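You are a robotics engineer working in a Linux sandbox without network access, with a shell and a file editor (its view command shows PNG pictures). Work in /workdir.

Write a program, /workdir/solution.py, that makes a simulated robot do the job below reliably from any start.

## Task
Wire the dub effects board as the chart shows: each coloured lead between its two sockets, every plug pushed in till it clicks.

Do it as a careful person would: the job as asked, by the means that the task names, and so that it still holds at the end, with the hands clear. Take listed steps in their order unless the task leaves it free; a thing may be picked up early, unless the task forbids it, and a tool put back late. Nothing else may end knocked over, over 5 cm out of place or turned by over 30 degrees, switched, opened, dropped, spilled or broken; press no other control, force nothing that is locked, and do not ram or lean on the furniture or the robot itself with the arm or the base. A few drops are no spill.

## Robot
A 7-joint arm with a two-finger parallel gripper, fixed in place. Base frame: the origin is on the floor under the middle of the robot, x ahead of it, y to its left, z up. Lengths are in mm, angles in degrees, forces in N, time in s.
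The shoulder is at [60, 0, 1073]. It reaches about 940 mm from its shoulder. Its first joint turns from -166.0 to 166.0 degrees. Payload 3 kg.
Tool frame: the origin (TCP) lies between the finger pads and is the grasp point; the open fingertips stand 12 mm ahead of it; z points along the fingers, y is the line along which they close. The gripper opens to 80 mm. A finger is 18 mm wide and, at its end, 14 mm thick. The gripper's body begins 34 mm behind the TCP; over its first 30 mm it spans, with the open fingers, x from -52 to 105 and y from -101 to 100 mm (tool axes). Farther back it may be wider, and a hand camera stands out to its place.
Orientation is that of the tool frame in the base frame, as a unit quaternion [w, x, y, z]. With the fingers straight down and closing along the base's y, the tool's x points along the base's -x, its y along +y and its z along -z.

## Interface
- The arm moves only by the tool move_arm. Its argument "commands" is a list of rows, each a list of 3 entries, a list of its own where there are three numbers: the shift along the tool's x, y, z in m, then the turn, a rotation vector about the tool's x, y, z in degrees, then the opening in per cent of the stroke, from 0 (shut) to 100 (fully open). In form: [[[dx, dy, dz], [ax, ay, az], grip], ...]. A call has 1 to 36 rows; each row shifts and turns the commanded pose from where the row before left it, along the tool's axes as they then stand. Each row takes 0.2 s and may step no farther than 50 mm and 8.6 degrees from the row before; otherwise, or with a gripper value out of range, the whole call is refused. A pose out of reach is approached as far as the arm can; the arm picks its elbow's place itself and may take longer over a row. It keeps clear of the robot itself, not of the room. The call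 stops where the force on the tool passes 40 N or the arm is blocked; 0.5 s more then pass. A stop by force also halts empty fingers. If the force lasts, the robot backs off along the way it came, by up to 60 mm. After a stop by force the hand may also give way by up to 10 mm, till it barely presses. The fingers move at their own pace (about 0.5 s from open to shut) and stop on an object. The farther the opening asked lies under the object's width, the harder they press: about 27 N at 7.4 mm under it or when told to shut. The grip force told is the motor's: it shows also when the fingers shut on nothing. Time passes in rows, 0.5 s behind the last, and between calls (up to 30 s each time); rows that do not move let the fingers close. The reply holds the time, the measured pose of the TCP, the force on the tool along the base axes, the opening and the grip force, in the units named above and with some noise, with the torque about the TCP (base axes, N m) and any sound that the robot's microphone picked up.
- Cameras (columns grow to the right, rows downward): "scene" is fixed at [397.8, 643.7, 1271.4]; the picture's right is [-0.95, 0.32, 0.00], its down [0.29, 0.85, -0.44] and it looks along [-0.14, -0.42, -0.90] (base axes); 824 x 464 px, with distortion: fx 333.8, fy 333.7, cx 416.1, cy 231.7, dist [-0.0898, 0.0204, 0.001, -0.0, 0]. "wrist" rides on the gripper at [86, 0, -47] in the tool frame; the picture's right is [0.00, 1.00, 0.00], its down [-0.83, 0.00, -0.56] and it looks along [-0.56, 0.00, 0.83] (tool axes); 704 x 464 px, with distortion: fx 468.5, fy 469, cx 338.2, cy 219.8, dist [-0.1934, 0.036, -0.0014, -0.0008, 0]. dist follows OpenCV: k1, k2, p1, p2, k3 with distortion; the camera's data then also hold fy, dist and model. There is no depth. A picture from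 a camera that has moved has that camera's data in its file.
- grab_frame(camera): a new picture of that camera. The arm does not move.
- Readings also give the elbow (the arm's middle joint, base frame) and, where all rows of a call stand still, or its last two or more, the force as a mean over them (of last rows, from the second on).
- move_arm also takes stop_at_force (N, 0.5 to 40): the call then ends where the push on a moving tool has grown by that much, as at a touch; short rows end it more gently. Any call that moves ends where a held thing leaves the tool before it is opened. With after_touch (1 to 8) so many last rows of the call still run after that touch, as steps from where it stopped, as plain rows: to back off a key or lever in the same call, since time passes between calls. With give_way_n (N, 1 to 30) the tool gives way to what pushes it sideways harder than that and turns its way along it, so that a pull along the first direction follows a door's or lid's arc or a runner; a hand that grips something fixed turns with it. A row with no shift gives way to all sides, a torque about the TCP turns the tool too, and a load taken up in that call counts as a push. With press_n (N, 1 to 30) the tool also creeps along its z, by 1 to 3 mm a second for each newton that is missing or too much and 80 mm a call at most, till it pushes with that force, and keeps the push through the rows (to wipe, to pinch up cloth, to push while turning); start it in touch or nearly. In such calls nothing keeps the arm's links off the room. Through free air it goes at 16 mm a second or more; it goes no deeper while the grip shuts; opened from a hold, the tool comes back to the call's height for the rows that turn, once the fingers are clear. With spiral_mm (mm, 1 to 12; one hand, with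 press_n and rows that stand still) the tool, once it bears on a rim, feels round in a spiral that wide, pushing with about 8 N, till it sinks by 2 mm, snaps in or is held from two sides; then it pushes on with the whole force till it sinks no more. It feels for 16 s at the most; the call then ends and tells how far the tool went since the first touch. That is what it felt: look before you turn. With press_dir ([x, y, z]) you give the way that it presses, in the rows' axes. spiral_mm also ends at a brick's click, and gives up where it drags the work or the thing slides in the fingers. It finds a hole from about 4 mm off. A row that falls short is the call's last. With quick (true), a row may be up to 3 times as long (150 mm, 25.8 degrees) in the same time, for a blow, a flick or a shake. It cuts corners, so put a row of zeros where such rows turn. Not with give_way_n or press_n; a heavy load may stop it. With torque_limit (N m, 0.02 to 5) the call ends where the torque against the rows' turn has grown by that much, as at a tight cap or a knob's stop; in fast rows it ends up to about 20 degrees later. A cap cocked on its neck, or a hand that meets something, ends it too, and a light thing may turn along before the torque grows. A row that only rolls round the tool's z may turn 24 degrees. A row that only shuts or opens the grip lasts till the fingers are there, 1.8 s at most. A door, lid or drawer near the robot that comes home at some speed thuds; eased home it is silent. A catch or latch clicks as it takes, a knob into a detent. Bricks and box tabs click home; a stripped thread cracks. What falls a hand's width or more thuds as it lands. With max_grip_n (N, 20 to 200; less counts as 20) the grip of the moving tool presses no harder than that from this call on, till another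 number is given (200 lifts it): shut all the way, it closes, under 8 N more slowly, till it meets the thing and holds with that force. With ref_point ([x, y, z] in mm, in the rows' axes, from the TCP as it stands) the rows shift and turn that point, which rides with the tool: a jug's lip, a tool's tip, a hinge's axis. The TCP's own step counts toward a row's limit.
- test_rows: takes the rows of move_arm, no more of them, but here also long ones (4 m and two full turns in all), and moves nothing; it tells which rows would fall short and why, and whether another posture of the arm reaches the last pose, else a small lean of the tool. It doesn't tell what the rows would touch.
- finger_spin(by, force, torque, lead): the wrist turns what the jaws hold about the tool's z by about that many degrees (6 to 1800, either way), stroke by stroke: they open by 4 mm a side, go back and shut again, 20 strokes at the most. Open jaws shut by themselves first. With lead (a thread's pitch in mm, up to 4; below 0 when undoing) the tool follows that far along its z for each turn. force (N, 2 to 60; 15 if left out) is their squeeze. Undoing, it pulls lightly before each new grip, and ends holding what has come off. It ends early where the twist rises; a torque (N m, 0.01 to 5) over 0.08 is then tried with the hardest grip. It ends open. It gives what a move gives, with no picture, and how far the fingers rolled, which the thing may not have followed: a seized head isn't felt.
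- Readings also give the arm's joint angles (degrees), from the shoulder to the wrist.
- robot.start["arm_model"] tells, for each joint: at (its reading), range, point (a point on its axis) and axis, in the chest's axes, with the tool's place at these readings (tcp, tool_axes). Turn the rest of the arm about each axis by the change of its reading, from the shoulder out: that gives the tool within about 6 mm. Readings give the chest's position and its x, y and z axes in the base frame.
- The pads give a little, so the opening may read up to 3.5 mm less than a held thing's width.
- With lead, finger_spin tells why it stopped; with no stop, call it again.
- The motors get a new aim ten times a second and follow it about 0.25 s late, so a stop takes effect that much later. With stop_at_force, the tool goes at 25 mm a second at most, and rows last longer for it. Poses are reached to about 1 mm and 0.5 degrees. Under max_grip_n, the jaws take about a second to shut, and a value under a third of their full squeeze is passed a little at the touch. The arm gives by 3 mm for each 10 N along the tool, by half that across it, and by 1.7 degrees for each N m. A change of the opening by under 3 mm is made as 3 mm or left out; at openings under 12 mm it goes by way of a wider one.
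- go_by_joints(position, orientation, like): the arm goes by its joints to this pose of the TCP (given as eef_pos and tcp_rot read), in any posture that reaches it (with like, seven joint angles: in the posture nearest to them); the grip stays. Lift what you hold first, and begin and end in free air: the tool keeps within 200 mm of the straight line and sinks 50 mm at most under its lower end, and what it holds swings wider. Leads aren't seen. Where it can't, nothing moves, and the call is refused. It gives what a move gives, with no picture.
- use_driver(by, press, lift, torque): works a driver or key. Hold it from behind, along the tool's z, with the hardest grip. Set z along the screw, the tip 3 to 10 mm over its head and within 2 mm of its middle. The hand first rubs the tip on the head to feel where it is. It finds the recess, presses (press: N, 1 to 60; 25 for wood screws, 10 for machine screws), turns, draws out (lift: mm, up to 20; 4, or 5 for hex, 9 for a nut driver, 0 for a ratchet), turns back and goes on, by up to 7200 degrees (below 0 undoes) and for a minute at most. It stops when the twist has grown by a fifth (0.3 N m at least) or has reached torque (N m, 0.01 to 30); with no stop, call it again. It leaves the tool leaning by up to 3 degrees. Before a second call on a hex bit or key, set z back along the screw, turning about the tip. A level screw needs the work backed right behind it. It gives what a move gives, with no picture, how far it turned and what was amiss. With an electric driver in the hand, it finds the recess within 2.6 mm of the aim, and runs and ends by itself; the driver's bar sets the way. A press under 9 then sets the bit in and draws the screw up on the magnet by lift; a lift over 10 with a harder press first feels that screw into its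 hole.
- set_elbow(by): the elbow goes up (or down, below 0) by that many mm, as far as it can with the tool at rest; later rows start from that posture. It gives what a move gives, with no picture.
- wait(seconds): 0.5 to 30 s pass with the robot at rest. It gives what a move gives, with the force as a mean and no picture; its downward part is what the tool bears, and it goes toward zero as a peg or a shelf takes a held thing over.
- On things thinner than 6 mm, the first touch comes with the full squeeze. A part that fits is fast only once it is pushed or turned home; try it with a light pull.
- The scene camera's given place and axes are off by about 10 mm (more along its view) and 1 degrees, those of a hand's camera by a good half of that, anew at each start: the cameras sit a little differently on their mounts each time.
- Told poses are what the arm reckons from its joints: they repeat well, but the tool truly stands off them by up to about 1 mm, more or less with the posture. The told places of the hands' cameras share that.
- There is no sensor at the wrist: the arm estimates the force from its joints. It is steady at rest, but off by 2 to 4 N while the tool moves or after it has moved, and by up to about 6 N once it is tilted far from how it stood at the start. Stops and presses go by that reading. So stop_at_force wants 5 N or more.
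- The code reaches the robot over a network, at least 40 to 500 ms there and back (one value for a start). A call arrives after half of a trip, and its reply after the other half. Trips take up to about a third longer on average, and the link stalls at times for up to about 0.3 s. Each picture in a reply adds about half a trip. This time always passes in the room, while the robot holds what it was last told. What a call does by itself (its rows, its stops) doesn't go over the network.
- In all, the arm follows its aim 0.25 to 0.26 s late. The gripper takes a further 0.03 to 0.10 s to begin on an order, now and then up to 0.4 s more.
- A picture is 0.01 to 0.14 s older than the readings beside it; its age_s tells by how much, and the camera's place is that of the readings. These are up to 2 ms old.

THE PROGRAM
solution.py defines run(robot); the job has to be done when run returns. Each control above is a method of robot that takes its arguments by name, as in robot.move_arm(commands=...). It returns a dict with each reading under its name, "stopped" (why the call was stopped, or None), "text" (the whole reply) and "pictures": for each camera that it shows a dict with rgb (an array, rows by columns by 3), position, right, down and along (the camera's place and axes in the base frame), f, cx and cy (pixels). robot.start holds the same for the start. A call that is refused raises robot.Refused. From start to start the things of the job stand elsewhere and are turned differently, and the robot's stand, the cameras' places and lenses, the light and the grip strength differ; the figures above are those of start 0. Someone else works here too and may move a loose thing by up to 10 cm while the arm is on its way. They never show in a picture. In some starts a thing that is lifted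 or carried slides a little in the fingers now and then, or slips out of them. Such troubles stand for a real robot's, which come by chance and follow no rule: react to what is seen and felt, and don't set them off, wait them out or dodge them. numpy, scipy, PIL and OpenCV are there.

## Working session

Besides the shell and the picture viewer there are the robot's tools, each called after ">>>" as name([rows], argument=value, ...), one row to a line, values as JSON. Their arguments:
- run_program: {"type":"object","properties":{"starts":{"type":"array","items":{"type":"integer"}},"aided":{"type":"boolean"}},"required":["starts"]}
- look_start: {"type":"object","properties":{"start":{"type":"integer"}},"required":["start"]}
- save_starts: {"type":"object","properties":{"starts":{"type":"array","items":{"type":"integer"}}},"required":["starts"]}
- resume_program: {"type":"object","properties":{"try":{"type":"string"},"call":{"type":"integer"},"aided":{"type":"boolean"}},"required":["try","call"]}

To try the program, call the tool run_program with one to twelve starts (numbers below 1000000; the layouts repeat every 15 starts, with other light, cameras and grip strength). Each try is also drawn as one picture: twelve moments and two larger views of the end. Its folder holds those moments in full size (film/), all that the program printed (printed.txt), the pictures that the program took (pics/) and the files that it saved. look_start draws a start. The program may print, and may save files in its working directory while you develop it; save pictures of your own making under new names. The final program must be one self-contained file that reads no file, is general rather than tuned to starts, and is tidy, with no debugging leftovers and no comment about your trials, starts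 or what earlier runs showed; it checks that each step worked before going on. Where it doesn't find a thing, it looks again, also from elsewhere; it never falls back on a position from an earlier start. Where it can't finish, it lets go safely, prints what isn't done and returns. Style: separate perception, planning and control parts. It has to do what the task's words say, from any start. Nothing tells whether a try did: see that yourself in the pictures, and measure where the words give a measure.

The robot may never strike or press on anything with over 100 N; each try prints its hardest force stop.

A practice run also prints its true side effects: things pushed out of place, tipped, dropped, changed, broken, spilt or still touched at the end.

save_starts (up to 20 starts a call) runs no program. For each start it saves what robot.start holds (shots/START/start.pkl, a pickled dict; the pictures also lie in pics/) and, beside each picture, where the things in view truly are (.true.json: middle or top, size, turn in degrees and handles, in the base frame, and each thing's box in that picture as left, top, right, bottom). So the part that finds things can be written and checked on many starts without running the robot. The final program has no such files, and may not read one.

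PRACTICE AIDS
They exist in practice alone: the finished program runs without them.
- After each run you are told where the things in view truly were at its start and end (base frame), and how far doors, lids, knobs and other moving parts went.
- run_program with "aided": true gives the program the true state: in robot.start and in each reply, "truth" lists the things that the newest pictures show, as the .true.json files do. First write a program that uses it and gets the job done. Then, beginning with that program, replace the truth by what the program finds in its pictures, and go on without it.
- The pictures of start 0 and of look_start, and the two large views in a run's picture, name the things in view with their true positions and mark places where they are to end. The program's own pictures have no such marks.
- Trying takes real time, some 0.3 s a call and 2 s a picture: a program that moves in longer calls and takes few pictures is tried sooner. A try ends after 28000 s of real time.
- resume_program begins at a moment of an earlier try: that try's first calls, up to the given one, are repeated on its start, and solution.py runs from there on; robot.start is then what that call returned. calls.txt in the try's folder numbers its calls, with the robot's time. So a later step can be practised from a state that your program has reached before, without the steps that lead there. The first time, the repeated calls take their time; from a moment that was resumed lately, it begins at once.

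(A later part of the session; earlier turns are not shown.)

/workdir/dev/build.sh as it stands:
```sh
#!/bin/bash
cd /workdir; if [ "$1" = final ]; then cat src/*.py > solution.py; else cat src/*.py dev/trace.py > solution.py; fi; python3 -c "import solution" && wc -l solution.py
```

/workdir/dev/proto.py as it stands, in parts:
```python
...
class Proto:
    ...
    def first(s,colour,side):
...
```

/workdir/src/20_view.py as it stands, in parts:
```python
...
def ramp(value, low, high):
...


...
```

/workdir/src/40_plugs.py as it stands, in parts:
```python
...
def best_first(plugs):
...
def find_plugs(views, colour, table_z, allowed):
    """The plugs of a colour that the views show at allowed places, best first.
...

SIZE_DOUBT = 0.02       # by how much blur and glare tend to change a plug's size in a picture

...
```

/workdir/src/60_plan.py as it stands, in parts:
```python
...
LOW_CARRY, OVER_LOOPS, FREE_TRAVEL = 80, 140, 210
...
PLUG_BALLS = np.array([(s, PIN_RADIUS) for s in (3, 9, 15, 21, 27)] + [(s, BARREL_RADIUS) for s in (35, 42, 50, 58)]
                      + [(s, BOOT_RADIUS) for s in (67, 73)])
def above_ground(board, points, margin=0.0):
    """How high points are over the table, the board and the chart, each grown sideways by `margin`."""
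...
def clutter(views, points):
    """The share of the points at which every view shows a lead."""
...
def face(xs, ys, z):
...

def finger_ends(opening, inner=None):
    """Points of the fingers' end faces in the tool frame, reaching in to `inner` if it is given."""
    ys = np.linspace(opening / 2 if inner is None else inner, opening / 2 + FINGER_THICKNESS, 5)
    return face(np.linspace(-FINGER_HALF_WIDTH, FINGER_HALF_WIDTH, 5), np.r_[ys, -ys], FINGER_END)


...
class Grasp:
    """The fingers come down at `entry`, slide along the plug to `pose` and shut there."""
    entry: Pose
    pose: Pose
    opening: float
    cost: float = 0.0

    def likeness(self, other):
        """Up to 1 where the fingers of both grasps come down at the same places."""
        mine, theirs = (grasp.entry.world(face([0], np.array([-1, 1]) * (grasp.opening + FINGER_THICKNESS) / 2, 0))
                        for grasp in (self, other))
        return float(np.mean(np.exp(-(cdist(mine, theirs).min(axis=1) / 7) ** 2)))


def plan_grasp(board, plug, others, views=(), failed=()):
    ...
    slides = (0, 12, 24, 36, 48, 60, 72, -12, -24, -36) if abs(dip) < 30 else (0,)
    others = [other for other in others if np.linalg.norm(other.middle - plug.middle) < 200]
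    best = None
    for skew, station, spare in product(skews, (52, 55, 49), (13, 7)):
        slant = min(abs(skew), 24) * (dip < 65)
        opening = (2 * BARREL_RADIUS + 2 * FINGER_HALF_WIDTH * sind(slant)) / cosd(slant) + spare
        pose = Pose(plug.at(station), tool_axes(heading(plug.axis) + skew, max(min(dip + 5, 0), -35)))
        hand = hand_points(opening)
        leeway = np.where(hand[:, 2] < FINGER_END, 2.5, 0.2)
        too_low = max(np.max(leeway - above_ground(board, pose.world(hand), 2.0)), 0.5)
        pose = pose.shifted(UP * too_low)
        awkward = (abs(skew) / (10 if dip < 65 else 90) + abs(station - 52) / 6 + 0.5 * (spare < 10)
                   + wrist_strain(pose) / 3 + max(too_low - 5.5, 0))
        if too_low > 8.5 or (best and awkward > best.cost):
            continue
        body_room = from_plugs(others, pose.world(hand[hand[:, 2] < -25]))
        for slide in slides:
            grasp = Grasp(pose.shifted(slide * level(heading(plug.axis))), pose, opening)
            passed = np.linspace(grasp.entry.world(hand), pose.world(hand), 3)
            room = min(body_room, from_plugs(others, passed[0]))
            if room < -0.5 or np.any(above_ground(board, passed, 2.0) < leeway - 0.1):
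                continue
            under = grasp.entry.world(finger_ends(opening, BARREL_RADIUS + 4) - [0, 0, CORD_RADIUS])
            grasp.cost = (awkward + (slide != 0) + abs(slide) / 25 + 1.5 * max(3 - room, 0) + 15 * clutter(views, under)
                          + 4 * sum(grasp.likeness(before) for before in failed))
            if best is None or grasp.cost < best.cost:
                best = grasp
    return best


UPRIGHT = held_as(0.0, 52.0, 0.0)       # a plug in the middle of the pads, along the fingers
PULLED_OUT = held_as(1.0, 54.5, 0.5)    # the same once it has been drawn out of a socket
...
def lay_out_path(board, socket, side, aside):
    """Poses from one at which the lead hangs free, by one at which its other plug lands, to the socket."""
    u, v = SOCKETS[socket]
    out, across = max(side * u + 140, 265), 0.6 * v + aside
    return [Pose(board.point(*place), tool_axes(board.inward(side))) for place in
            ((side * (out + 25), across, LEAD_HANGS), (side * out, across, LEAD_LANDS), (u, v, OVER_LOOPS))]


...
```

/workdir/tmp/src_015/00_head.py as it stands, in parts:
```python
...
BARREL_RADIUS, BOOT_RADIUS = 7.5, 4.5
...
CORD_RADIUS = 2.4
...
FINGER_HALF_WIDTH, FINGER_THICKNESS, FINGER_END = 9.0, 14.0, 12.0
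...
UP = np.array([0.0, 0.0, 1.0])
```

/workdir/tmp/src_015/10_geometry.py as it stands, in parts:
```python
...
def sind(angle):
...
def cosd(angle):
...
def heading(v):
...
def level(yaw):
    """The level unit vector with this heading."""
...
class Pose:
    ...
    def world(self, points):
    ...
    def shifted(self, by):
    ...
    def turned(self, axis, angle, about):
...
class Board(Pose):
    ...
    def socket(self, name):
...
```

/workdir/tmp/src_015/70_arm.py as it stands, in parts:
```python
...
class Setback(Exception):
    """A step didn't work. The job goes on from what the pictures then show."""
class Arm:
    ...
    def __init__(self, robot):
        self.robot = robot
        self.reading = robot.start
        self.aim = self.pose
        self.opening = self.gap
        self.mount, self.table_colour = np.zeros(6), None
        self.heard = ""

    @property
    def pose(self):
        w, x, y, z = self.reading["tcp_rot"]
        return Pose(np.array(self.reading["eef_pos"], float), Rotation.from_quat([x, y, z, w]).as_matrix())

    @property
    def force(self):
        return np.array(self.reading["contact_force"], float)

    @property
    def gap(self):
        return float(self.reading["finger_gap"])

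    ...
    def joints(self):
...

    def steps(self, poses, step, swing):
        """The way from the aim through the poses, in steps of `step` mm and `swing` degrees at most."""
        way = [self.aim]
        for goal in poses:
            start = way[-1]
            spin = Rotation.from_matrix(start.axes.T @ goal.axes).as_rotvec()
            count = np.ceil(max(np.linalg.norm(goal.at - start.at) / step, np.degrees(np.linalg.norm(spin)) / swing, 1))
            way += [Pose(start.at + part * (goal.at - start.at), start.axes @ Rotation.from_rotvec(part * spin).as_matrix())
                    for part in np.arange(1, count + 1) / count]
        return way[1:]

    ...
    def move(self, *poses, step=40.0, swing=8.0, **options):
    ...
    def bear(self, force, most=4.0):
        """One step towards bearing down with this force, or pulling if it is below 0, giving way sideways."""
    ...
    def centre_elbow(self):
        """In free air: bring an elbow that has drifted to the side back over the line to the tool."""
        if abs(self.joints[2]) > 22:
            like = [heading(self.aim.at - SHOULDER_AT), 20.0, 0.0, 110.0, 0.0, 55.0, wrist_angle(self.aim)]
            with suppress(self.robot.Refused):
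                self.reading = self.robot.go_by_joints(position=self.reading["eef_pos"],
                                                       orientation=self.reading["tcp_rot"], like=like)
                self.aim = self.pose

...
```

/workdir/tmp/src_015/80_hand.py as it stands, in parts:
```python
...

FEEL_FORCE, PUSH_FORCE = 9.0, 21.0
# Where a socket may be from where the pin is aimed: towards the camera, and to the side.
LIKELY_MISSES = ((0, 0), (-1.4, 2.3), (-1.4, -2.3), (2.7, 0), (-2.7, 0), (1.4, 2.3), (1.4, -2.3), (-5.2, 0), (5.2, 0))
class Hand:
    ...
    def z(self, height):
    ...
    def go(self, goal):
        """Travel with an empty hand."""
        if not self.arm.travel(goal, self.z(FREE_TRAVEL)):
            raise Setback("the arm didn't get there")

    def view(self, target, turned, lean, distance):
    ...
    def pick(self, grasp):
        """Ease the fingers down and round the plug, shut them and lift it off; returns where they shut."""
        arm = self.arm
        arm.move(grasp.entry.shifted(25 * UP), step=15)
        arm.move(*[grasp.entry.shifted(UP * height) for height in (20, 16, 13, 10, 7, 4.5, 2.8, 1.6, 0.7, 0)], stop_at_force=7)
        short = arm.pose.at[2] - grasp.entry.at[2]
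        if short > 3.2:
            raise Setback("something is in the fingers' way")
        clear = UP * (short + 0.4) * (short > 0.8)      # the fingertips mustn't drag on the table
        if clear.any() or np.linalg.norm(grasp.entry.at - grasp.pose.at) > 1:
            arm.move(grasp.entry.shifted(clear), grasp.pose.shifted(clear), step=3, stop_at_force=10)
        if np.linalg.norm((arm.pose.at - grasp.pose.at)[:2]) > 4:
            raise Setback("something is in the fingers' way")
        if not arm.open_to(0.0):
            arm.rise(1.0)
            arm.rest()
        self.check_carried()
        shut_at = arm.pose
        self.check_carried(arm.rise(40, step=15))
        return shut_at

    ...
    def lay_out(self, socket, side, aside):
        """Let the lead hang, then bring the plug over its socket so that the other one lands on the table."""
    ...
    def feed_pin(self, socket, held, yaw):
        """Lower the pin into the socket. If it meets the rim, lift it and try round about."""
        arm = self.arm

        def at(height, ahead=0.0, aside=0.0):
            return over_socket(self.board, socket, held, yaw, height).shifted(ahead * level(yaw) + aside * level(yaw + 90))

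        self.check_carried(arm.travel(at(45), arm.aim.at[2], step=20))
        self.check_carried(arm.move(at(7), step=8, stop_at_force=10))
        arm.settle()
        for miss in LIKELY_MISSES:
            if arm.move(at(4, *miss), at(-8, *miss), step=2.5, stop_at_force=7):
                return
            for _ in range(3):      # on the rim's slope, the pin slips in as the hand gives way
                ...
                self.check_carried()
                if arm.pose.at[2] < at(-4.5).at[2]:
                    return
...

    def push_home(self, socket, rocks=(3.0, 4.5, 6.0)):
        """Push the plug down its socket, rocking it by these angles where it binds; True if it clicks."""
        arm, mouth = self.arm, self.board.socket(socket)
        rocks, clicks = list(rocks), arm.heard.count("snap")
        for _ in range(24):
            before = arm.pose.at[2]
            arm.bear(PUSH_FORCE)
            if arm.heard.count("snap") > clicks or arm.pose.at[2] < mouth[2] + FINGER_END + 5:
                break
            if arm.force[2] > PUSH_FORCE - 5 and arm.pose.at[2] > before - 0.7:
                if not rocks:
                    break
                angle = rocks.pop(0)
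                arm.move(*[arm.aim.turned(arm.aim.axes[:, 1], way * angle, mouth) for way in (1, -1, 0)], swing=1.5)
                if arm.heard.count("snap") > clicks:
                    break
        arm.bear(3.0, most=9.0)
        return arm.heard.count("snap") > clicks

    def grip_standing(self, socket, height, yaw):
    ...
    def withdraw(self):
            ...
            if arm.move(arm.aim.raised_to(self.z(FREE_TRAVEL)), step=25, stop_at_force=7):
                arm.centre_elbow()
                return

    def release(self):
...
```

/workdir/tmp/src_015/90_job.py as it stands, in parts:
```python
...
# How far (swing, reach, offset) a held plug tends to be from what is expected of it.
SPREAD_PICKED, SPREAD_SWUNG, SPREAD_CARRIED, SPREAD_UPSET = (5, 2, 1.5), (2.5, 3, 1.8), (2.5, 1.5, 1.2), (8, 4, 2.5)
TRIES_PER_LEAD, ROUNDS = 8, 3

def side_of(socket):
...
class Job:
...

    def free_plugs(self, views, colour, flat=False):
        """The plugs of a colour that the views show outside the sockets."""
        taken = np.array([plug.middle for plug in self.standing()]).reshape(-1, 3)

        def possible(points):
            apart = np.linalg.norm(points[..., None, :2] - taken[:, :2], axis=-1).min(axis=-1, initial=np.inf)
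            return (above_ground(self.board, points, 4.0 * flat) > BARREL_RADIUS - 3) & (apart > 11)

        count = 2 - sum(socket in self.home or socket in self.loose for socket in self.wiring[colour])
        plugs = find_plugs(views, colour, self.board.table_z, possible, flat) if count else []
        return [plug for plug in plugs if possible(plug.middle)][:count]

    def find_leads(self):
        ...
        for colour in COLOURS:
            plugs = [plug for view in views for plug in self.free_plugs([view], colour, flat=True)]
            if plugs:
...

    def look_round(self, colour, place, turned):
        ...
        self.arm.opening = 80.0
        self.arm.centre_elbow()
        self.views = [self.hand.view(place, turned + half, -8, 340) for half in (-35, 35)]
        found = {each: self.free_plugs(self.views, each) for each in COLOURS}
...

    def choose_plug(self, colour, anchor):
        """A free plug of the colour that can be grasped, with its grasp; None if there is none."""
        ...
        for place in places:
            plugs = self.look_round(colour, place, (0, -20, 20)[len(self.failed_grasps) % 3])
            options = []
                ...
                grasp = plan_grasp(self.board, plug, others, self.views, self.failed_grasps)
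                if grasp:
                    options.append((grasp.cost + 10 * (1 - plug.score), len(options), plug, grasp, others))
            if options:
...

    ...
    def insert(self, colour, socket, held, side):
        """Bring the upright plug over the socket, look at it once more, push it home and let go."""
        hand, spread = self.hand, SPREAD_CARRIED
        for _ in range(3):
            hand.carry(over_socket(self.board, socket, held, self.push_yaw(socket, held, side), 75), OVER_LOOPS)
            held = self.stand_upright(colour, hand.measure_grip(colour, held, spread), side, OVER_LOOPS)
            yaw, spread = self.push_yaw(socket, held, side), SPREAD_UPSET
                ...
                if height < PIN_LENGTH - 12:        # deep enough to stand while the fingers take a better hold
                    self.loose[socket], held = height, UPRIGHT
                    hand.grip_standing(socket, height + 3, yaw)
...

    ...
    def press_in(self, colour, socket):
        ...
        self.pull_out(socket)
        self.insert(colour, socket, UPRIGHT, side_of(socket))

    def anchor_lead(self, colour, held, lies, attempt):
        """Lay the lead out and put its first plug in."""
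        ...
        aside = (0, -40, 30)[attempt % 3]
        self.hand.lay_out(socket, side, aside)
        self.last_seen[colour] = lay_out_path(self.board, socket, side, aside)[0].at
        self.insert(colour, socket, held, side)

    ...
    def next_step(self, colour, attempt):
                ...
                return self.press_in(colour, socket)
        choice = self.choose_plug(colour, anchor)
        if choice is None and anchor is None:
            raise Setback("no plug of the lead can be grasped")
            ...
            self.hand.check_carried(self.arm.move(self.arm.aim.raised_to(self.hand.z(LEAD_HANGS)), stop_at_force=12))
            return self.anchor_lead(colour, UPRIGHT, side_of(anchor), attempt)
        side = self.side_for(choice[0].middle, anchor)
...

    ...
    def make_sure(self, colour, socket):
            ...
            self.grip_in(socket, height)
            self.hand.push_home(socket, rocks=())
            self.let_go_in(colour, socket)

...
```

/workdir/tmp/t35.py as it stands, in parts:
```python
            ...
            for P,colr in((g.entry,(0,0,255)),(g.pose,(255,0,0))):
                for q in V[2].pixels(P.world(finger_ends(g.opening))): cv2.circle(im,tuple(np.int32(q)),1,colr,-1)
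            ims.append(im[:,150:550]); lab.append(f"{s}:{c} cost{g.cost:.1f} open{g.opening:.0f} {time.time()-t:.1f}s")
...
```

```bash
cd /workdir && python3 - <<'E'
def sub(p,*pairs):
    s=open(p).read()
    for a,b in pairs:
        assert s.count(a)==1,(p,a,s.count(a))
        s=s.replace(a,b)
    open(p,'w').write(s)
sub('src/40_plugs.py',("SIZE_DOUBT = 0.02 ","SIZE_DOUBT = 0.015"))
sub('src/60_plan.py',
('''    """The fingers come down at `entry`, slide along the plug to `pose` and shut there."""
    entry: Pose
    pose: Pose
    opening: float
''','''    """The fingers come down at `entry`, slide along the plug to `pose` and shut there.

    They still hold well if something stops them up to `leeway` above that.
    """
    entry: Pose
    pose: Pose
    opening: float
    leeway: float
'''),
('''    ys = np.linspace(opening / 2 if inner is None else inner, opening / 2 + FINGER_THICKNESS, 5)
    return face(np.linspace(-FINGER_HALF_WIDTH, FINGER_HALF_WIDTH, 5), np.r_[ys, -ys], FINGER_END)
''','''    ys = np.linspace(opening / 2, opening / 2 + FINGER_THICKNESS, 5)
    return face(np.linspace(-FINGER_HALF_WIDTH, FINGER_HALF_WIDTH, 5), np.r_[ys, -ys], FINGER_END)


def footprint(opening):
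    """Points close together, in the tool frame, at which a cord would get under a finger or into the grip."""
    ys = np.linspace(BARREL_RADIUS + 3.5, opening / 2 + FINGER_THICKNESS + 1.5, 12)
    return face(np.linspace(-1, 1, 12) * (FINGER_HALF_WIDTH + 1.5), np.r_[ys, -ys], FINGER_END - CORD_RADIUS)
'''),
('''def finger_ends(opening, inner=None):
    """Points of the fingers' end faces in the tool frame, reaching in to `inner` if it is given."""
''','''def finger_ends(opening):
    """Points of the fingers' end faces in the tool frame."""
'''),
('''        leeway = np.where(hand[:, 2] < FINGER_END, 2.5, 0.2)
        too_low = max(np.max(leeway - above_ground(board, pose.world(hand), 2.0)), 0.5)
''','''        clearance = np.where(hand[:, 2] < FINGER_END, 2.5, 0.2)
        too_low = max(np.max(clearance - above_ground(board, pose.world(hand), 2.0)), 0.5)
'''),
("level(heading(plug.axis))), pose, opening)","level(heading(plug.axis))), pose, opening, max(7 - too_low, 3.0))"),
("passed, 2.0) < leeway - 0.1)","passed, 2.0) < clearance - 0.1)"),
('''            under = grasp.entry.world(finger_ends(opening, BARREL_RADIUS + 4) - [0, 0, CORD_RADIUS])
            grasp.cost = (awkward + (slide != 0) + abs(slide) / 25 + 1.5 * max(3 - room, 0) + 15 * clutter(views, under)
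                          + 4 * sum(grasp.likeness(before) for before in failed))
''','''            cords = clutter(views, grasp.entry.world(footprint(opening)))
            grasp.cost = (awkward + (slide != 0) + abs(slide) / 25 + 1.5 * max(3 - room, 0)
                          + 4 * ramp(cords, 0.005, 0.05) + 12 * cords + 4 * sum(map(grasp.likeness, failed)))
'''),
("0.6 * v + aside","0.3 * v + aside"),
)
sub('src/70_arm.py',("abs(self.joints[2]) > 22","abs(self.joints[2]) > 27"))
sub('src/80_hand.py',
('''        """Travel with an empty hand."""
''','''        """Travel with an empty hand."""
        if self.arm.aim.at[2] > self.z(FREE_TRAVEL - 20):
            self.arm.centre_elbow()
'''),
('''        if short > 3.2:
            raise Setback("something is in the fingers' way")
        clear = UP * (short + 0.4) * (short > 0.8)      # the fingertips mustn't drag on the table
        if clear.any() or np.linalg.norm(grasp.entry.at - grasp.pose.at) > 1:
            arm.move(grasp.entry.shifted(clear), grasp.pose.shifted(clear), step=3, stop_at_force=10)
        if np.linalg.norm((arm.pose.at - grasp.pose.at)[:2]) > 4:
            raise Setback("something is in the fingers' way")
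''','''        if short > grasp.leeway:
            raise Setback("something is in the fingers' way")
        entry, pose = (each.shifted(UP * (max(short, 0.0) + 0.7)) for each in (grasp.entry, grasp.pose))
        if np.linalg.norm(entry.at - pose.at) > 1:      # the fingertips mustn't drag on the table
            arm.move(*[each.shifted(1.3 * UP) for each in (entry, entry, pose)], step=3, stop_at_force=10)
        if np.linalg.norm((arm.pose.at - pose.at)[:2]) > 4 or not arm.move(pose, stop_at_force=10):
            raise Setback("something is in the fingers' way")
'''),
("at(-8, *miss)","at(-11, *miss)"),
("at(-4.5).at[2]","at(-7.5).at[2]"),
('''    def push_home(self, socket, rocks=(3.0, 4.5, 6.0)):
        """Push the plug down its socket, rocking it by these angles where it binds; True if it clicks."""
        arm, mouth = self.arm, self.board.socket(socket)
        rocks, clicks = list(rocks), arm.heard.count("snap")
        for _ in range(24):
            before = arm.pose.at[2]
            arm.bear(PUSH_FORCE)
            if arm.heard.count("snap") > clicks or arm.pose.at[2] < mouth[2] + FINGER_END + 5:
                break
            if arm.force[2] > PUSH_FORCE - 5 and arm.pose.at[2] > before - 0.7:
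                if not rocks:
                    break
                angle = rocks.pop(0)
                arm.move(*[arm.aim.turned(arm.aim.axes[:, 1], way * angle, mouth) for way in (1, -1, 0)], swing=1.5)
                if arm.heard.count("snap") > clicks:
                    break
        arm.bear(3.0, most=9.0)
        return arm.heard.count("snap") > clicks
''','''    def wiggle(self, mouth, roll, pitch):
        """Swing the hand once round a narrow cone that stands on the socket's mouth."""
        aim = self.arm.aim
        cone = [aim.turned(aim.axes[:, 0], roll * sind(phase), mouth).turned(aim.axes[:, 1], pitch * cosd(phase), mouth)
                for phase in range(0, 361, 45)]
        self.arm.move(*cone, aim, swing=2.5)

    def push_home(self, socket, wiggles=WIGGLES):
        """Push the plug down its socket, wiggling it where it binds; True if it clicks."""
        arm, mouth = self.arm, self.board.socket(socket)
        wiggles, clicks = list(wiggles), arm.clicks
        for _ in range(24):
            before = arm.pose.at[2]
            arm.bear(PUSH_FORCE)
            binds = arm.clicks == clicks and arm.force[2] > PUSH_FORCE - 5 and arm.pose.at[2] > before - 0.7
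            if arm.pose.at[2] < mouth[2] + FINGER_END + 5 or (binds and not wiggles):
                break
            if binds:
                self.wiggle(mouth, *wiggles.pop(0))
            if arm.clicks > clicks:
                arm.bear(SEAT_FORCE)
                break
        arm.bear(3.0, most=9.0)
        return arm.clicks > clicks
'''),
("FEEL_FORCE, PUSH_FORCE = 9.0, 21.0\n","FEEL_FORCE, SEAT_FORCE, PUSH_FORCE = 9.0, 17.0, 21.0\nWIGGLES = ((1.5, 3.0), (2.5, 4.0), (2.5, 5.0), (3.0, 5.0))      # roll and pitch, from gentle to firm\n"),
('''                arm.centre_elbow()
                return
''','''                return
'''),
)
sub('src/70_arm.py',
('''    def steps(self''','''    @property
    def clicks(self):
        return self.heard.count("snap")

    def steps(self'''))
sub('src/90_job.py',
('''    def free_plugs(self, views, colour, flat=False):
        """The plugs of a colour that the views show outside the sockets."""''','''    def free_plugs(self, views, colour):
        """The plugs of a colour that the views show outside the sockets, likeliest first."""'''),
("4.0 * flat)","4.0 * (len(views) == 1))"),
('''        plugs = find_plugs(views, colour, self.board.table_z, possible, flat) if count else []
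        return [plug for plug in plugs if possible(plug.middle)][:count]
''','''        plugs = find_plugs(views, colour, self.board.table_z, possible) if count else []
        for plug in plugs:      # what seems to float may be a chance match of two cords
            plug.score -= 0.12 * ramp(above_ground(self.board, plug.at(PLUG_BALLS[:, 0])).min(), 8, 20)
        return [plug for plug in best_first(plugs) if plug.score > 0.6][:count]
'''),
("self.free_plugs([view], colour, flat=True)","self.free_plugs([view], colour)"),
("        self.arm.centre_elbow()\n",""),
("def choose_plug(self, colour, anchor):","def choose_plug(self, colour, anchor, attempt):"),
("(0, -20, 20)[len(self.failed_grasps) % 3]","(0, -20, 20)[attempt % 3]"),
("                if grasp:\n","                if grasp and plug.score > 0.72 - 0.015 * attempt:\n"),
("        choice = self.choose_plug(colour, anchor)\n","        choice = None if anchor and len(self.failed_grasps) >= 4 else self.choose_plug(colour, anchor, attempt)\n"),
("        self.hand.lay_out(socket, side, aside)\n","        self.hand.lay_out(socket, side, aside)\n        self.failed_grasps = []\n"),
("        hand, spread = self.hand, SPREAD_CARRIED\n        for _ in range(3):\n","        hand, spread = self.hand, SPREAD_CARRIED\n        for _ in range(3):\n            spread = SPREAD_PULLED if held is PULLED_OUT else spread\n"),
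("self.loose[socket], held = height, UPRIGHT","self.loose[socket], held = height, PULLED_OUT"),
("self.insert(colour, socket, UPRIGHT, side_of(socket))","self.insert(colour, socket, PULLED_OUT, side_of(socket))"),
("self.anchor_lead(colour, UPRIGHT, side_of(anchor), attempt)","self.anchor_lead(colour, PULLED_OUT, side_of(anchor), attempt)"),
("push_home(socket, rocks=())","push_home(socket, wiggles=())"),
("SPREAD_PICKED, SPREAD_SWUNG, SPREAD_CARRIED, SPREAD_UPSET = (5, 2, 1.5), (2.5, 3, 1.8), (2.5, 1.5, 1.2), (8, 4, 2.5)\n",
 "SPREAD_PICKED, SPREAD_SWUNG, SPREAD_CARRIED = (5, 2, 1.5), (2.2, 2.2, 1.5), (2.5, 1.5, 1.2)\nSPREAD_PULLED, SPREAD_UPSET = (2.5, 1.3, 0.6), (8, 4, 2.5)\n"),
)
E
sed -i 's/finger_ends(g.opening)/finger_ends(g.opening)/' tmp/t35.py; python3 tmp/t35.py "[(15,4,93),(15,8,115),(15,9,409)]"
```

```text
none
```

View /workdir/tmp/a.png

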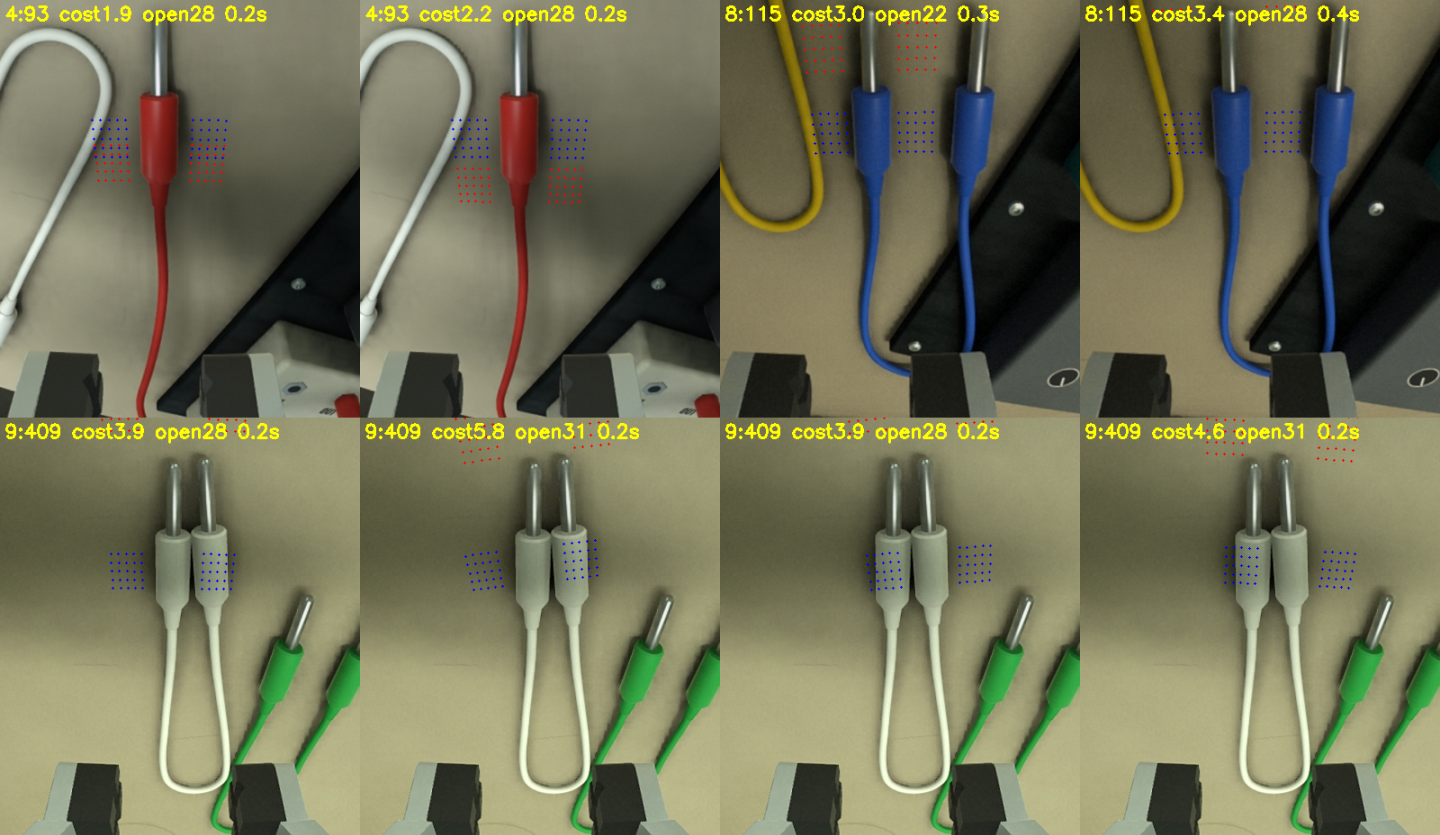

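```bash
cd /workdir && dev/build.sh && rm -rf tmp/src_017 && cp -r src tmp/src_017 && python3 -m pyflakes solution.py 2>/dev/null | head
```

```text
1816 solution.py
```

>>> run_program(starts=[9,10,11,12,13,14,15,16,37,39], aided=true)

```text
start 9: the program ran to its end; ended at 1084 s after 533 calls; force stops 0; side effects: none; picture: runs/017_start9/film.png
truly, at the start (base frame, mm): green patch lead middle [115.0, 764.0, 733.0]; green plug middle [18.0, 698.0, 737.0], turned -46.0 degrees; green plug middle [46.0, 670.0, 737.0], turned -46.0 degrees; white patch lead middle [121.0, 682.0, 733.0]; white plug middle [44.0, 593.0, 737.0], turned -31.0 degrees; white plug middle [78.0, 572.0, 737.0], turned -31.0 degrees; red patch lead middle [201.0, 540.0, 733.0]; red plug middle [102.0, 479.0, 737.0], turned -51.0 degrees; red plug middle [127.0, 448.0, 737.0], turned -51.0 degrees; blue patch lead middle [517.0, 233.0, 733.0]; blue plug middle [423.0, 164.0, 737.0], turned -44.0 degrees; blue plug middle [452.0, 136.0, 737.0], turned -44.0 degrees; yellow patch lead middle [662.0, 215.0, 733.0]; yellow plug middle [588.0, 125.0, 737.0], turned -30.0 degrees; yellow plug middle [623.0, 105.0, 737.0], turned -30.0 degrees
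truly, at the end (base frame, mm): green patch lead middle [401.0, 394.0, 848.0]; green plug middle [351.0, 458.0, 779.0], turned 61.0 degrees; green plug middle [380.0, 315.0, 779.0], turned -179.0 degrees; white patch lead middle [515.0, 271.0, 825.0]; white plug middle [470.0, 339.0, 779.0], turned -91.0 degrees; white plug middle [445.0, 251.0, 779.0], turned -117.0 degrees; red patch lead middle [236.0, 391.0, 852.0]; red plug middle [250.0, 446.0, 779.0], turned 61.0 degrees; red plug middle [287.0, 409.0, 779.0], turned 89.0 degrees; blue patch lead middle [464.0, 327.0, 801.0]; blue plug middle [430.0, 379.0, 779.0], turned 120.0 degrees; blue plug middle [417.0, 278.0, 779.0], turned -119.0 degrees; yellow patch lead middle [264.0, 453.0, 858.0]; yellow plug middle [315.0, 381.0, 779.0], turned 0.0 degrees; yellow plug middle [311.0, 498.0, 779.0], turned 59.0 degrees
white lead: the fingers don't hold just a plug's barrel; going on from there
All five leads are wired.

start 10: the program ran to its end; ended at 978 s after 509 calls; force stops 0; side effects: none; picture: runs/017_start10/film.png
truly, at the start (base frame, mm): green patch lead middle [172.0, 778.0, 733.0]; green plug middle [62.0, 737.0, 737.0], turned -60.0 degrees; green plug middle [82.0, 703.0, 737.0], turned -59.0 degrees; white patch lead middle [310.0, 739.0, 736.0]; white plug middle [192.0, 744.0, 737.0], turned -83.0 degrees; white plug middle [199.0, 702.0, 737.0], turned -82.0 degrees; red patch lead middle [313.0, 767.0, 739.0]; red plug middle [246.0, 678.0, 737.0], turned 139.0 degrees; red plug middle [276.0, 657.0, 737.0], turned 164.0 degrees; blue patch lead middle [748.0, 382.0, 733.0]; blue plug middle [643.0, 331.0, 737.0], turned -54.0 degrees; blue plug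 middle [667.0, 298.0, 737.0], turned -54.0 degrees; yellow patch lead middle [707.0, 251.0, 733.0]; yellow plug middle [618.0, 175.0, 737.0], turned -40.0 degrees; yellow plug middle [649.0, 149.0, 737.0], turned -40.0 degrees
truly, at the end (base frame, mm): green patch lead middle [442.0, 515.0, 865.0]; green plug middle [486.0, 422.0, 779.0], turned -90.0 degrees; green plug middle [457.0, 564.0, 779.0], turned 62.0 degrees; white patch lead middle [593.0, 425.0, 839.0]; white plug middle [576.0, 445.0, 779.0], turned 30.0 degrees; white plug middle [551.0, 357.0, 779.0], turned 32.0 degrees; red patch lead middle [411.0, 570.0, 823.0]; red plug middle [393.0, 515.0, 779.0], turned -30.0 degrees; red plug middle [356.0, 552.0, 779.0], turned -120.0 degrees; blue patch lead middle [571.0, 424.0, 805.0]; blue plug middle [523.0, 385.0, 779.0], turned -118.0 degrees; blue plug middle [536.0, 485.0, 779.0], turned -121.0 degrees; yellow patch lead middle [373.0, 561.0, 863.0]; yellow plug middle [421.0, 487.0, 779.0], turned 1.0 degrees; yellow plug middle [417.0, 604.0, 779.0], turned 28.0 degrees
All five leads are wired.

start 11: the program ran to its end; ended at 950 s after 573 calls; force stops 0; side effects: none; picture: runs/017_start11/film.png
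truly, at the start (base frame, mm): green patch lead middle [78.0, 729.0, 733.0]; green plug middle [31.0, 622.0, 737.0], turned -14.0 degrees; green plug middle [70.0, 612.0, 737.0], turned -14.0 degrees; white patch lead middle [200.0, 641.0, 733.0]; white plug middle [103.0, 574.0, 737.0], turned -46.0 degrees; white plug middle [131.0, 546.0, 737.0], turned -46.0 degrees; red patch lead middle [337.0, 616.0, 733.0]; red plug middle [259.0, 577.0, 737.0], turned -80.0 degrees; red plug middle [263.0, 537.0, 737.0], turned -79.0 degrees; blue patch lead middle [624.0, 253.0, 733.0]; blue plug middle [533.0, 178.0, 737.0], turned -40.0 degrees; blue plug middle [564.0, 152.0, 737.0], turned -40.0 degrees; yellow patch lead middle [652.0, 149.0, 733.0]; yellow plug middle [597.0, 45.0, 737.0], turned -18.0 degrees; yellow plug middle [635.0, 33.0, 737.0], turned -18.0 degrees
truly, at the end (base frame, mm): green patch lead middle [472.0, 390.0, 847.0]; green plug middle [421.0, 458.0, 779.0], turned 61.0 degrees; green plug middle [451.0, 316.0, 779.0], turned -178.0 degrees; white patch lead middle [578.0, 281.0, 824.0]; white plug middle [540.0, 339.0, 779.0], turned 121.0 degrees; white plug middle [516.0, 251.0, 779.0], turned -149.0 degrees; red patch lead middle [307.0, 387.0, 822.0]; red plug middle [321.0, 446.0, 779.0], turned 61.0 degrees; red plug middle [358.0, 409.0, 779.0], turned 88.0 degrees; blue patch lead middle [538.0, 328.0, 811.0]; blue plug middle [501.0, 379.0, 779.0], turned -180.0 degrees; blue plug middle [488.0, 279.0, 779.0], turned -120.0 degrees; yellow patch lead middle [335.0, 451.0, 856.0]; yellow plug middle [386.0, 381.0, 779.0], turned 1.0 degrees; yellow plug middle [382.0, 498.0, 779.0], turned 60.0 degrees; patch chart middle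 [578.0, 662.0, 863.0], turned -26.0 degrees
blue lead: the plug sits badly in the fingers; going on from there
All five leads are wired.

start 12: the program ran to its end; ended at 1501 s after 712 calls; force stops 0; side effects: fx yellow lead a is still touched; fx yellow lead is still touched; picture: runs/017_start12/film.png
truly, at the start (base frame, mm): green patch lead middle [214.0, 741.0, 733.0]; green plug middle [111.0, 684.0, 737.0], turned -51.0 degrees; green plug middle [136.0, 653.0, 737.0], turned -51.0 degrees; white patch lead middle [299.0, 740.0, 733.0]; white plug middle [207.0, 667.0, 737.0], turned -42.0 degrees; white plug middle [237.0, 640.0, 737.0], turned -42.0 degrees; red patch lead middle [327.0, 606.0, 733.0]; red plug middle [222.0, 555.0, 737.0], turned -54.0 degrees; red plug middle [245.0, 523.0, 737.0], turned -54.0 degrees; blue patch lead middle [750.0, 291.0, 733.0]; blue plug middle [636.0, 265.0, 737.0], turned -67.0 degrees; blue plug middle [651.0, 228.0, 737.0], turned -67.0 degrees; yellow patch lead middle [840.0, 214.0, 733.0]; yellow plug middle [724.0, 194.0, 737.0], turned -71.0 degrees; yellow plug middle [737.0, 157.0, 737.0], turned -71.0 degrees
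truly, at the end (base frame, mm): green patch lead middle [487.0, 488.0, 862.0]; green plug middle [522.0, 386.0, 780.0], turned 31.0 degrees; green plug middle [492.0, 529.0, 779.0], turned -57.0 degrees; white patch lead middle [644.0, 354.0, 808.0]; white plug middle [611.0, 410.0, 779.0], turned 117.0 degrees; white plug middle [587.0, 321.0, 779.0], turned -148.0 degrees; red patch lead middle [441.0, 530.0, 811.0]; red plug middle [392.0, 516.0, 779.0], turned 30.0 degrees; red plug middle [429.0, 479.0, 779.0], turned 180.0 degrees; blue patch lead middle [610.0, 396.0, 808.0]; blue plug middle [559.0, 349.0, 779.0], turned -118.0 degrees; blue plug middle [571.0, 450.0, 779.0], turned -91.0 degrees; yellow patch lead middle [291.0, 723.0, 1028.0]; yellow plug middle [310.0, 675.0, 1089.0], turned 59.0 degrees; yellow plug middle [312.0, 720.0, 845.0], turned 126.0 degrees
green lead: the plug sits badly in the fingers; going on from there
yellow lead: the fingers don't hold just a plug's barrel; going on from there
CAPPED

start 13: the program ran to its end; ended at 987 s after 541 calls; force stops 0; side effects: none; picture: runs/017_start13/film.png
truly, at the start (base frame, mm): green patch lead middle [89.0, 712.0, 733.0]; green plug middle [17.0, 620.0, 737.0], turned -28.0 degrees; green plug middle [52.0, 601.0, 737.0], turned -28.0 degrees; white patch lead middle [200.0, 636.0, 733.0]; white plug middle [108.0, 562.0, 737.0], turned -41.0 degrees; white plug middle [138.0, 536.0, 737.0], turned -41.0 degrees; red patch lead middle [256.0, 550.0, 733.0]; red plug middle [167.0, 474.0, 737.0], turned -40.0 degrees; red plug middle [198.0, 448.0, 737.0], turned -40.0 degrees; blue patch lead middle [610.0, 255.0, 733.0]; blue plug middle [528.0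, 169.0, 737.0], turned -27.0 degrees; blue plug middle [564.0, 151.0, 737.0], turned -27.0 degrees; yellow patch lead middle [743.0, 177.0, 733.0]; yellow plug middle [631.0, 141.0, 737.0], turned -62.0 degrees; yellow plug middle [650.0, 106.0, 737.0], turned -62.0 degrees; patch chart middle [588.0, 619.0, 863.0], turned -43.0 degrees
truly, at the end (base frame, mm): green patch lead middle [471.0, 392.0, 850.0]; green plug middle [421.0, 458.0, 779.0], turned 61.0 degrees; green plug middle [451.0, 316.0, 779.0], turned 150.0 degrees; white patch lead middle [571.0, 283.0, 812.0]; white plug middle [540.0, 340.0, 780.0], turned 119.0 degrees; white plug middle [516.0, 251.0, 779.0], turned -149.0 degrees; red patch lead middle [369.0, 460.0, 812.0]; red plug middle [321.0, 445.0, 779.0], turned 59.0 degrees; red plug middle [358.0, 409.0, 779.0], turned 180.0 degrees; blue patch lead middle [536.0, 320.0, 800.0]; blue plug middle [501.0, 379.0, 779.0], turned 179.0 degrees; blue plug middle [488.0, 279.0, 779.0], turned -119.0 degrees; yellow patch lead middle [336.0, 455.0, 859.0]; yellow plug middle [386.0, 381.0, 779.0], turned 1.0 degrees; yellow plug middle [382.0, 498.0, 779.0], turned 29.0 degrees; patch chart middle [588.0, 619.0, 863.0], turned -43.0 degrees
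blue lead: the fingers don't hold just a plug's barrel; going on from there
blue lead: something is in the fingers' way; going on from there
All five leads are wired.

start 14: the program ran to its end; ended at 944 s after 504 calls; force stops 0; side effects: none; picture: runs/017_start14/film.png
truly, at the start (base frame, mm): green patch lead middle [245.0, 705.0, 733.0]; green plug middle [173.0, 613.0, 737.0], turned -28.0 degrees; green plug middle [208.0, 594.0, 737.0], turned -28.0 degrees; white patch lead middle [331.0, 604.0, 733.0]; white plug middle [232.0, 541.0, 737.0], turned -47.0 degrees; white plug middle [259.0, 511.0, 737.0], turned -47.0 degrees; red patch lead middle [421.0, 598.0, 733.0]; red plug middle [328.0, 526.0, 737.0], turned -42.0 degrees; red plug middle [358.0, 499.0, 737.0], turned -42.0 degrees; blue patch lead middle [696.0, 204.0, 733.0]; blue plug middle [604.0, 128.0, 737.0], turned -35.0 degrees; blue plug middle [636.0, 106.0, 737.0], turned -35.0 degrees; yellow patch lead middle [766.0, 111.0, 733.0]; yellow plug middle [700.0, 14.0, 737.0], turned -24.0 degrees; yellow plug middle [737.0, -3.0, 737.0], turned -24.0 degrees
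truly, at the end (base frame, mm): green patch lead middle [575.0, 356.0, 853.0]; green plug middle [527.0, 423.0, 779.0], turned 62.0 degrees; green plug middle [557.0, 280.0, 780.0], turned 151.0 degrees; white patch lead middle [681.0, 250.0, 816.0]; white plug middle [646.0, 304.0, 779.0], turned 90.0 degrees; white plug middle [622.0, 215.0, 779.0], turned -118.0 degrees; red patch lead middle [463.0, 435.0, 810.0]; red plug middle [464.0, 374.0, 779.0], turned -30.0 degrees; red plug middle [427.0, 410.0, 779.0], turned 57.0 degrees; blue patch lead middle [640.0, 283.0, 807.0]; blue plug middle [606.0, 344.0, 779.0], turned 179.0 degrees; blue plug middle [594.0, 244.0, 779.0], turned -149.0 degrees; yellow patch lead middle [442.0, 417.0, 860.0]; yellow plug middle [492.0, 345.0, 779.0], turned 1.0 degrees; yellow plug middle [488.0, 463.0, 779.0], turned 59.0 degrees; patch chart middle [762.0, 549.0, 863.0], turned -54.0 degrees
All five leads are wired.

start 15: the program ran to its end; ended at 1208 s after 600 calls; force stops 1, the hardest at 57 N; side effects: none; picture: runs/017_start15/film.png
truly, at the start (base frame, mm): green patch lead middle [153.0, 749.0, 733.0]; green plug middle [38.0, 724.0, 737.0], turned -68.0 degrees; green plug middle [53.0, 687.0, 737.0], turned -68.0 degrees; white patch lead middle [246.0, 746.0, 733.0]; white plug middle [143.0, 688.0, 737.0], turned -51.0 degrees; white plug middle [168.0, 657.0, 737.0], turned -51.0 degrees; red patch lead middle [309.0, 645.0, 733.0]; red plug middle [207.0, 616.0, 737.0], turned -80.0 degrees; red plug middle [213.0, 577.0, 737.0], turned -80.0 degrees; blue patch lead middle [596.0, 309.0, 733.0]; blue plug middle [508.0, 231.0, 737.0], turned -37.0 degrees; blue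 plug middle [539.0, 206.0, 737.0], turned -38.0 degrees; yellow patch lead middle [659.0, 202.0, 733.0]; yellow plug middle [558.0, 143.0, 737.0], turned -50.0 degrees; yellow plug middle [583.0, 112.0, 737.0], turned -50.0 degrees
truly, at the end (base frame, mm): green patch lead middle [479.0, 455.0, 867.0]; green plug middle [451.0, 386.0, 781.0], turned -8.0 degrees; green plug middle [422.0, 529.0, 780.0], turned -30.0 degrees; white patch lead middle [578.0, 353.0, 823.0]; white plug middle [540.0, 410.0, 779.0], turned 91.0 degrees; white plug middle [516.0, 321.0, 779.0], turned -119.0 degrees; red patch lead middle [282.0, 493.0, 818.0]; red plug middle [321.0, 516.0, 779.0], turned 31.0 degrees; red plug middle [358.0, 479.0, 779.0], turned 86.0 degrees; blue patch lead middle [536.0, 403.0, 812.0]; blue plug middle [501.0, 450.0, 779.0], turned 180.0 degrees; blue plug middle [488.0, 349.0, 779.0], turned -118.0 degrees; yellow patch lead middle [330.0, 523.0, 836.0]; yellow plug middle [386.0, 451.0, 779.0], turned 2.0 degrees; yellow plug middle [382.0, 569.0, 779.0], turned 59.0 degrees
yellow lead: the arm didn't get there; going on from there
All five leads are wired.

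start 16: the program ran to its end; ended at 1034 s after 547 calls; force stops 0; side effects: none; picture: runs/017_start16/film.png
truly, at the start (base frame, mm): green patch lead middle [182.0, 783.0, 733.0]; green plug middle [135.0, 676.0, 737.0], turned -14.0 degrees; green plug middle [173.0, 666.0, 737.0], turned -14.0 degrees; white patch lead middle [307.0, 697.0, 733.0]; white plug middle [229.0, 610.0, 737.0], turned -32.0 degrees; white plug middle [263.0, 589.0, 737.0], turned -32.0 degrees; red patch lead middle [315.0, 562.0, 733.0]; red plug middle [219.0, 495.0, 737.0], turned -45.0 degrees; red plug middle [247.0, 467.0, 737.0], turned -45.0 degrees; blue patch lead middle [698.0, 253.0, 733.0]; blue plug middle [597.0, 195.0, 737.0], turned -50.0 degrees; blue plug middle [622.0, 164.0, 737.0], turned -50.0 degrees; yellow patch lead middle [830.0, 135.0, 733.0]; yellow plug middle [715.0, 111.0, 737.0], turned -68.0 degrees; yellow plug middle [730.0, 74.0, 737.0], turned -68.0 degrees
truly, at the end (base frame, mm): green patch lead middle [459.0, 326.0, 811.0]; green plug middle [457.0, 423.0, 779.0], turned 32.0 degrees; green plug middle [486.0, 280.0, 779.0], turned 90.0 degrees; white patch lead middle [611.0, 246.0, 813.0]; white plug middle [576.0, 304.0, 779.0], turned 120.0 degrees; white plug middle [551.0, 215.0, 779.0], turned -148.0 degrees; red patch lead middle [412.0, 422.0, 821.0]; red plug middle [356.0, 410.0, 779.0], turned 30.0 degrees; red plug middle [393.0, 373.0, 779.0], turned 150.0 degrees; blue patch lead middle [571.0, 296.0, 810.0]; blue plug middle [536.0, 344.0, 779.0], turned -180.0 degrees; blue plug middle [523.0, 243.0, 779.0], turned -150.0 degrees; yellow patch lead middle [374.0, 420.0, 863.0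]; yellow plug middle [421.0, 345.0, 779.0], turned 2.0 degrees; yellow plug middle [417.0, 462.0, 779.0], turned 29.0 degrees; patch chart middle [665.0, 554.0, 863.0], turned -42.0 degrees
red lead: the fingers don't hold just a plug's barrel; going on from there
white lead: the fingers don't hold just a plug's barrel; going on from there
All five leads are wired.

start 37: the program ran to its end; ended at 1014 s after 516 calls; force stops 0; side effects: none; picture: runs/017_start37/film.png
truly, at the start (base frame, mm): green patch lead middle [208.0, 739.0, 735.0]; green plug middle [100.0, 694.0, 737.0], turned -57.0 degrees; green plug middle [121.0, 659.0, 738.0], turned -55.0 degrees; white patch lead middle [194.0, 692.0, 733.0]; white plug middle [126.0, 595.0, 737.0], turned -26.0 degrees; white plug middle [163.0, 580.0, 737.0], turned -24.0 degrees; red patch lead middle [315.0, 620.0, 733.0]; red plug middle [233.0, 537.0, 737.0], turned -34.0 degrees; red plug middle [266.0, 514.0, 737.0], turned -34.0 degrees; blue patch lead middle [654.0, 246.0, 733.0]; blue plug middle [546.0, 200.0, 737.0], turned -57.0 degrees; blue plug middle [568.0, 167.0, 737.0], turned -57.0 degrees; yellow patch lead middle [830.0, 191.0, 733.0]; yellow plug middle [720.0, 150.0, 737.0], turned -60.0 degrees; yellow plug middle [740.0, 115.0, 737.0], turned -60.0 degrees
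truly, at the end (base frame, mm): green patch lead middle [422.0, 418.0, 822.0]; green plug middle [486.0, 351.0, 779.0], turned 2.0 degrees; green plug middle [457.0, 493.0, 779.0], turned 60.0 degrees; white patch lead middle [613.0, 311.0, 827.0]; white plug middle [551.0, 286.0, 779.0], turned -117.0 degrees; white plug middle [575.0, 375.0, 779.0], turned -91.0 degrees; red patch lead middle [329.0, 435.0, 838.0]; red plug middle [356.0, 481.0, 779.0], turned 31.0 degrees; red plug middle [393.0, 444.0, 779.0], turned 90.0 degrees; blue patch lead middle [575.0, 359.0, 809.0]; blue plug middle [536.0, 414.0, 779.0], turned 89.0 degrees; blue plug middle [523.0, 314.0, 779.0], turned -118.0 degrees; yellow patch lead middle [401.0, 478.0, 879.0]; yellow plug middle [417.0, 533.0, 779.0], turned 59.0 degrees; yellow plug middle [421.0, 416.0, 779.0], turned 180.0 degrees
All five leads are wired.

start 39: the program ran to its end; ended at 926 s after 510 calls; force stops 0; side effects: none; picture: runs/017_start39/film.png
truly, at the start (base frame, mm): green patch lead middle [115.0, 764.0, 733.0]; green plug middle [18.0, 698.0, 737.0], turned -46.0 degrees; green plug middle [46.0, 670.0, 737.0], turned -46.0 degrees; white patch lead middle [121.0, 682.0, 733.0]; white plug middle [44.0, 593.0, 737.0], turned -31.0 degrees; white plug middle [78.0, 572.0, 737.0], turned -31.0 degrees; red patch lead middle [201.0, 540.0, 733.0]; red plug middle [102.0, 479.0, 737.0], turned -51.0 degrees; red plug middle [127.0, 448.0, 737.0], turned -51.0 degrees; blue patch lead middle [517.0, 233.0, 733.0]; blue plug middle [423.0, 164.0, 737.0], turned -44.0 degrees; blue plug middle [452.0, 136.0, 737.0], turned -44.0 degrees; yellow patch lead middle [662.0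, 215.0, 733.0]; yellow plug middle [588.0, 125.0, 737.0], turned -30.0 degrees; yellow plug middle [623.0, 105.0, 737.0], turned -30.0 degrees
truly, at the end (base frame, mm): green patch lead middle [402.0, 390.0, 848.0]; green plug middle [351.0, 458.0, 779.0], turned 61.0 degrees; green plug middle [380.0, 316.0, 779.0], turned 152.0 degrees; white patch lead middle [509.0, 286.0, 820.0]; white plug middle [470.0, 339.0, 780.0], turned 150.0 degrees; white plug middle [446.0, 250.0, 779.0], turned -119.0 degrees; red patch lead middle [298.0, 461.0, 815.0]; red plug middle [250.0, 446.0, 779.0], turned 59.0 degrees; red plug middle [287.0, 408.0, 779.0], turned 150.0 degrees; blue patch lead middle [469.0, 322.0, 799.0]; blue plug middle [430.0, 379.0, 779.0], turned 119.0 degrees; blue plug middle [417.0, 279.0, 779.0], turned -118.0 degrees; yellow patch lead middle [263.0, 453.0, 857.0]; yellow plug middle [315.0, 381.0, 779.0], turned 1.0 degrees; yellow plug middle [311.0, 498.0, 779.0], turned 59.0 degrees
All five leads are wired.
```

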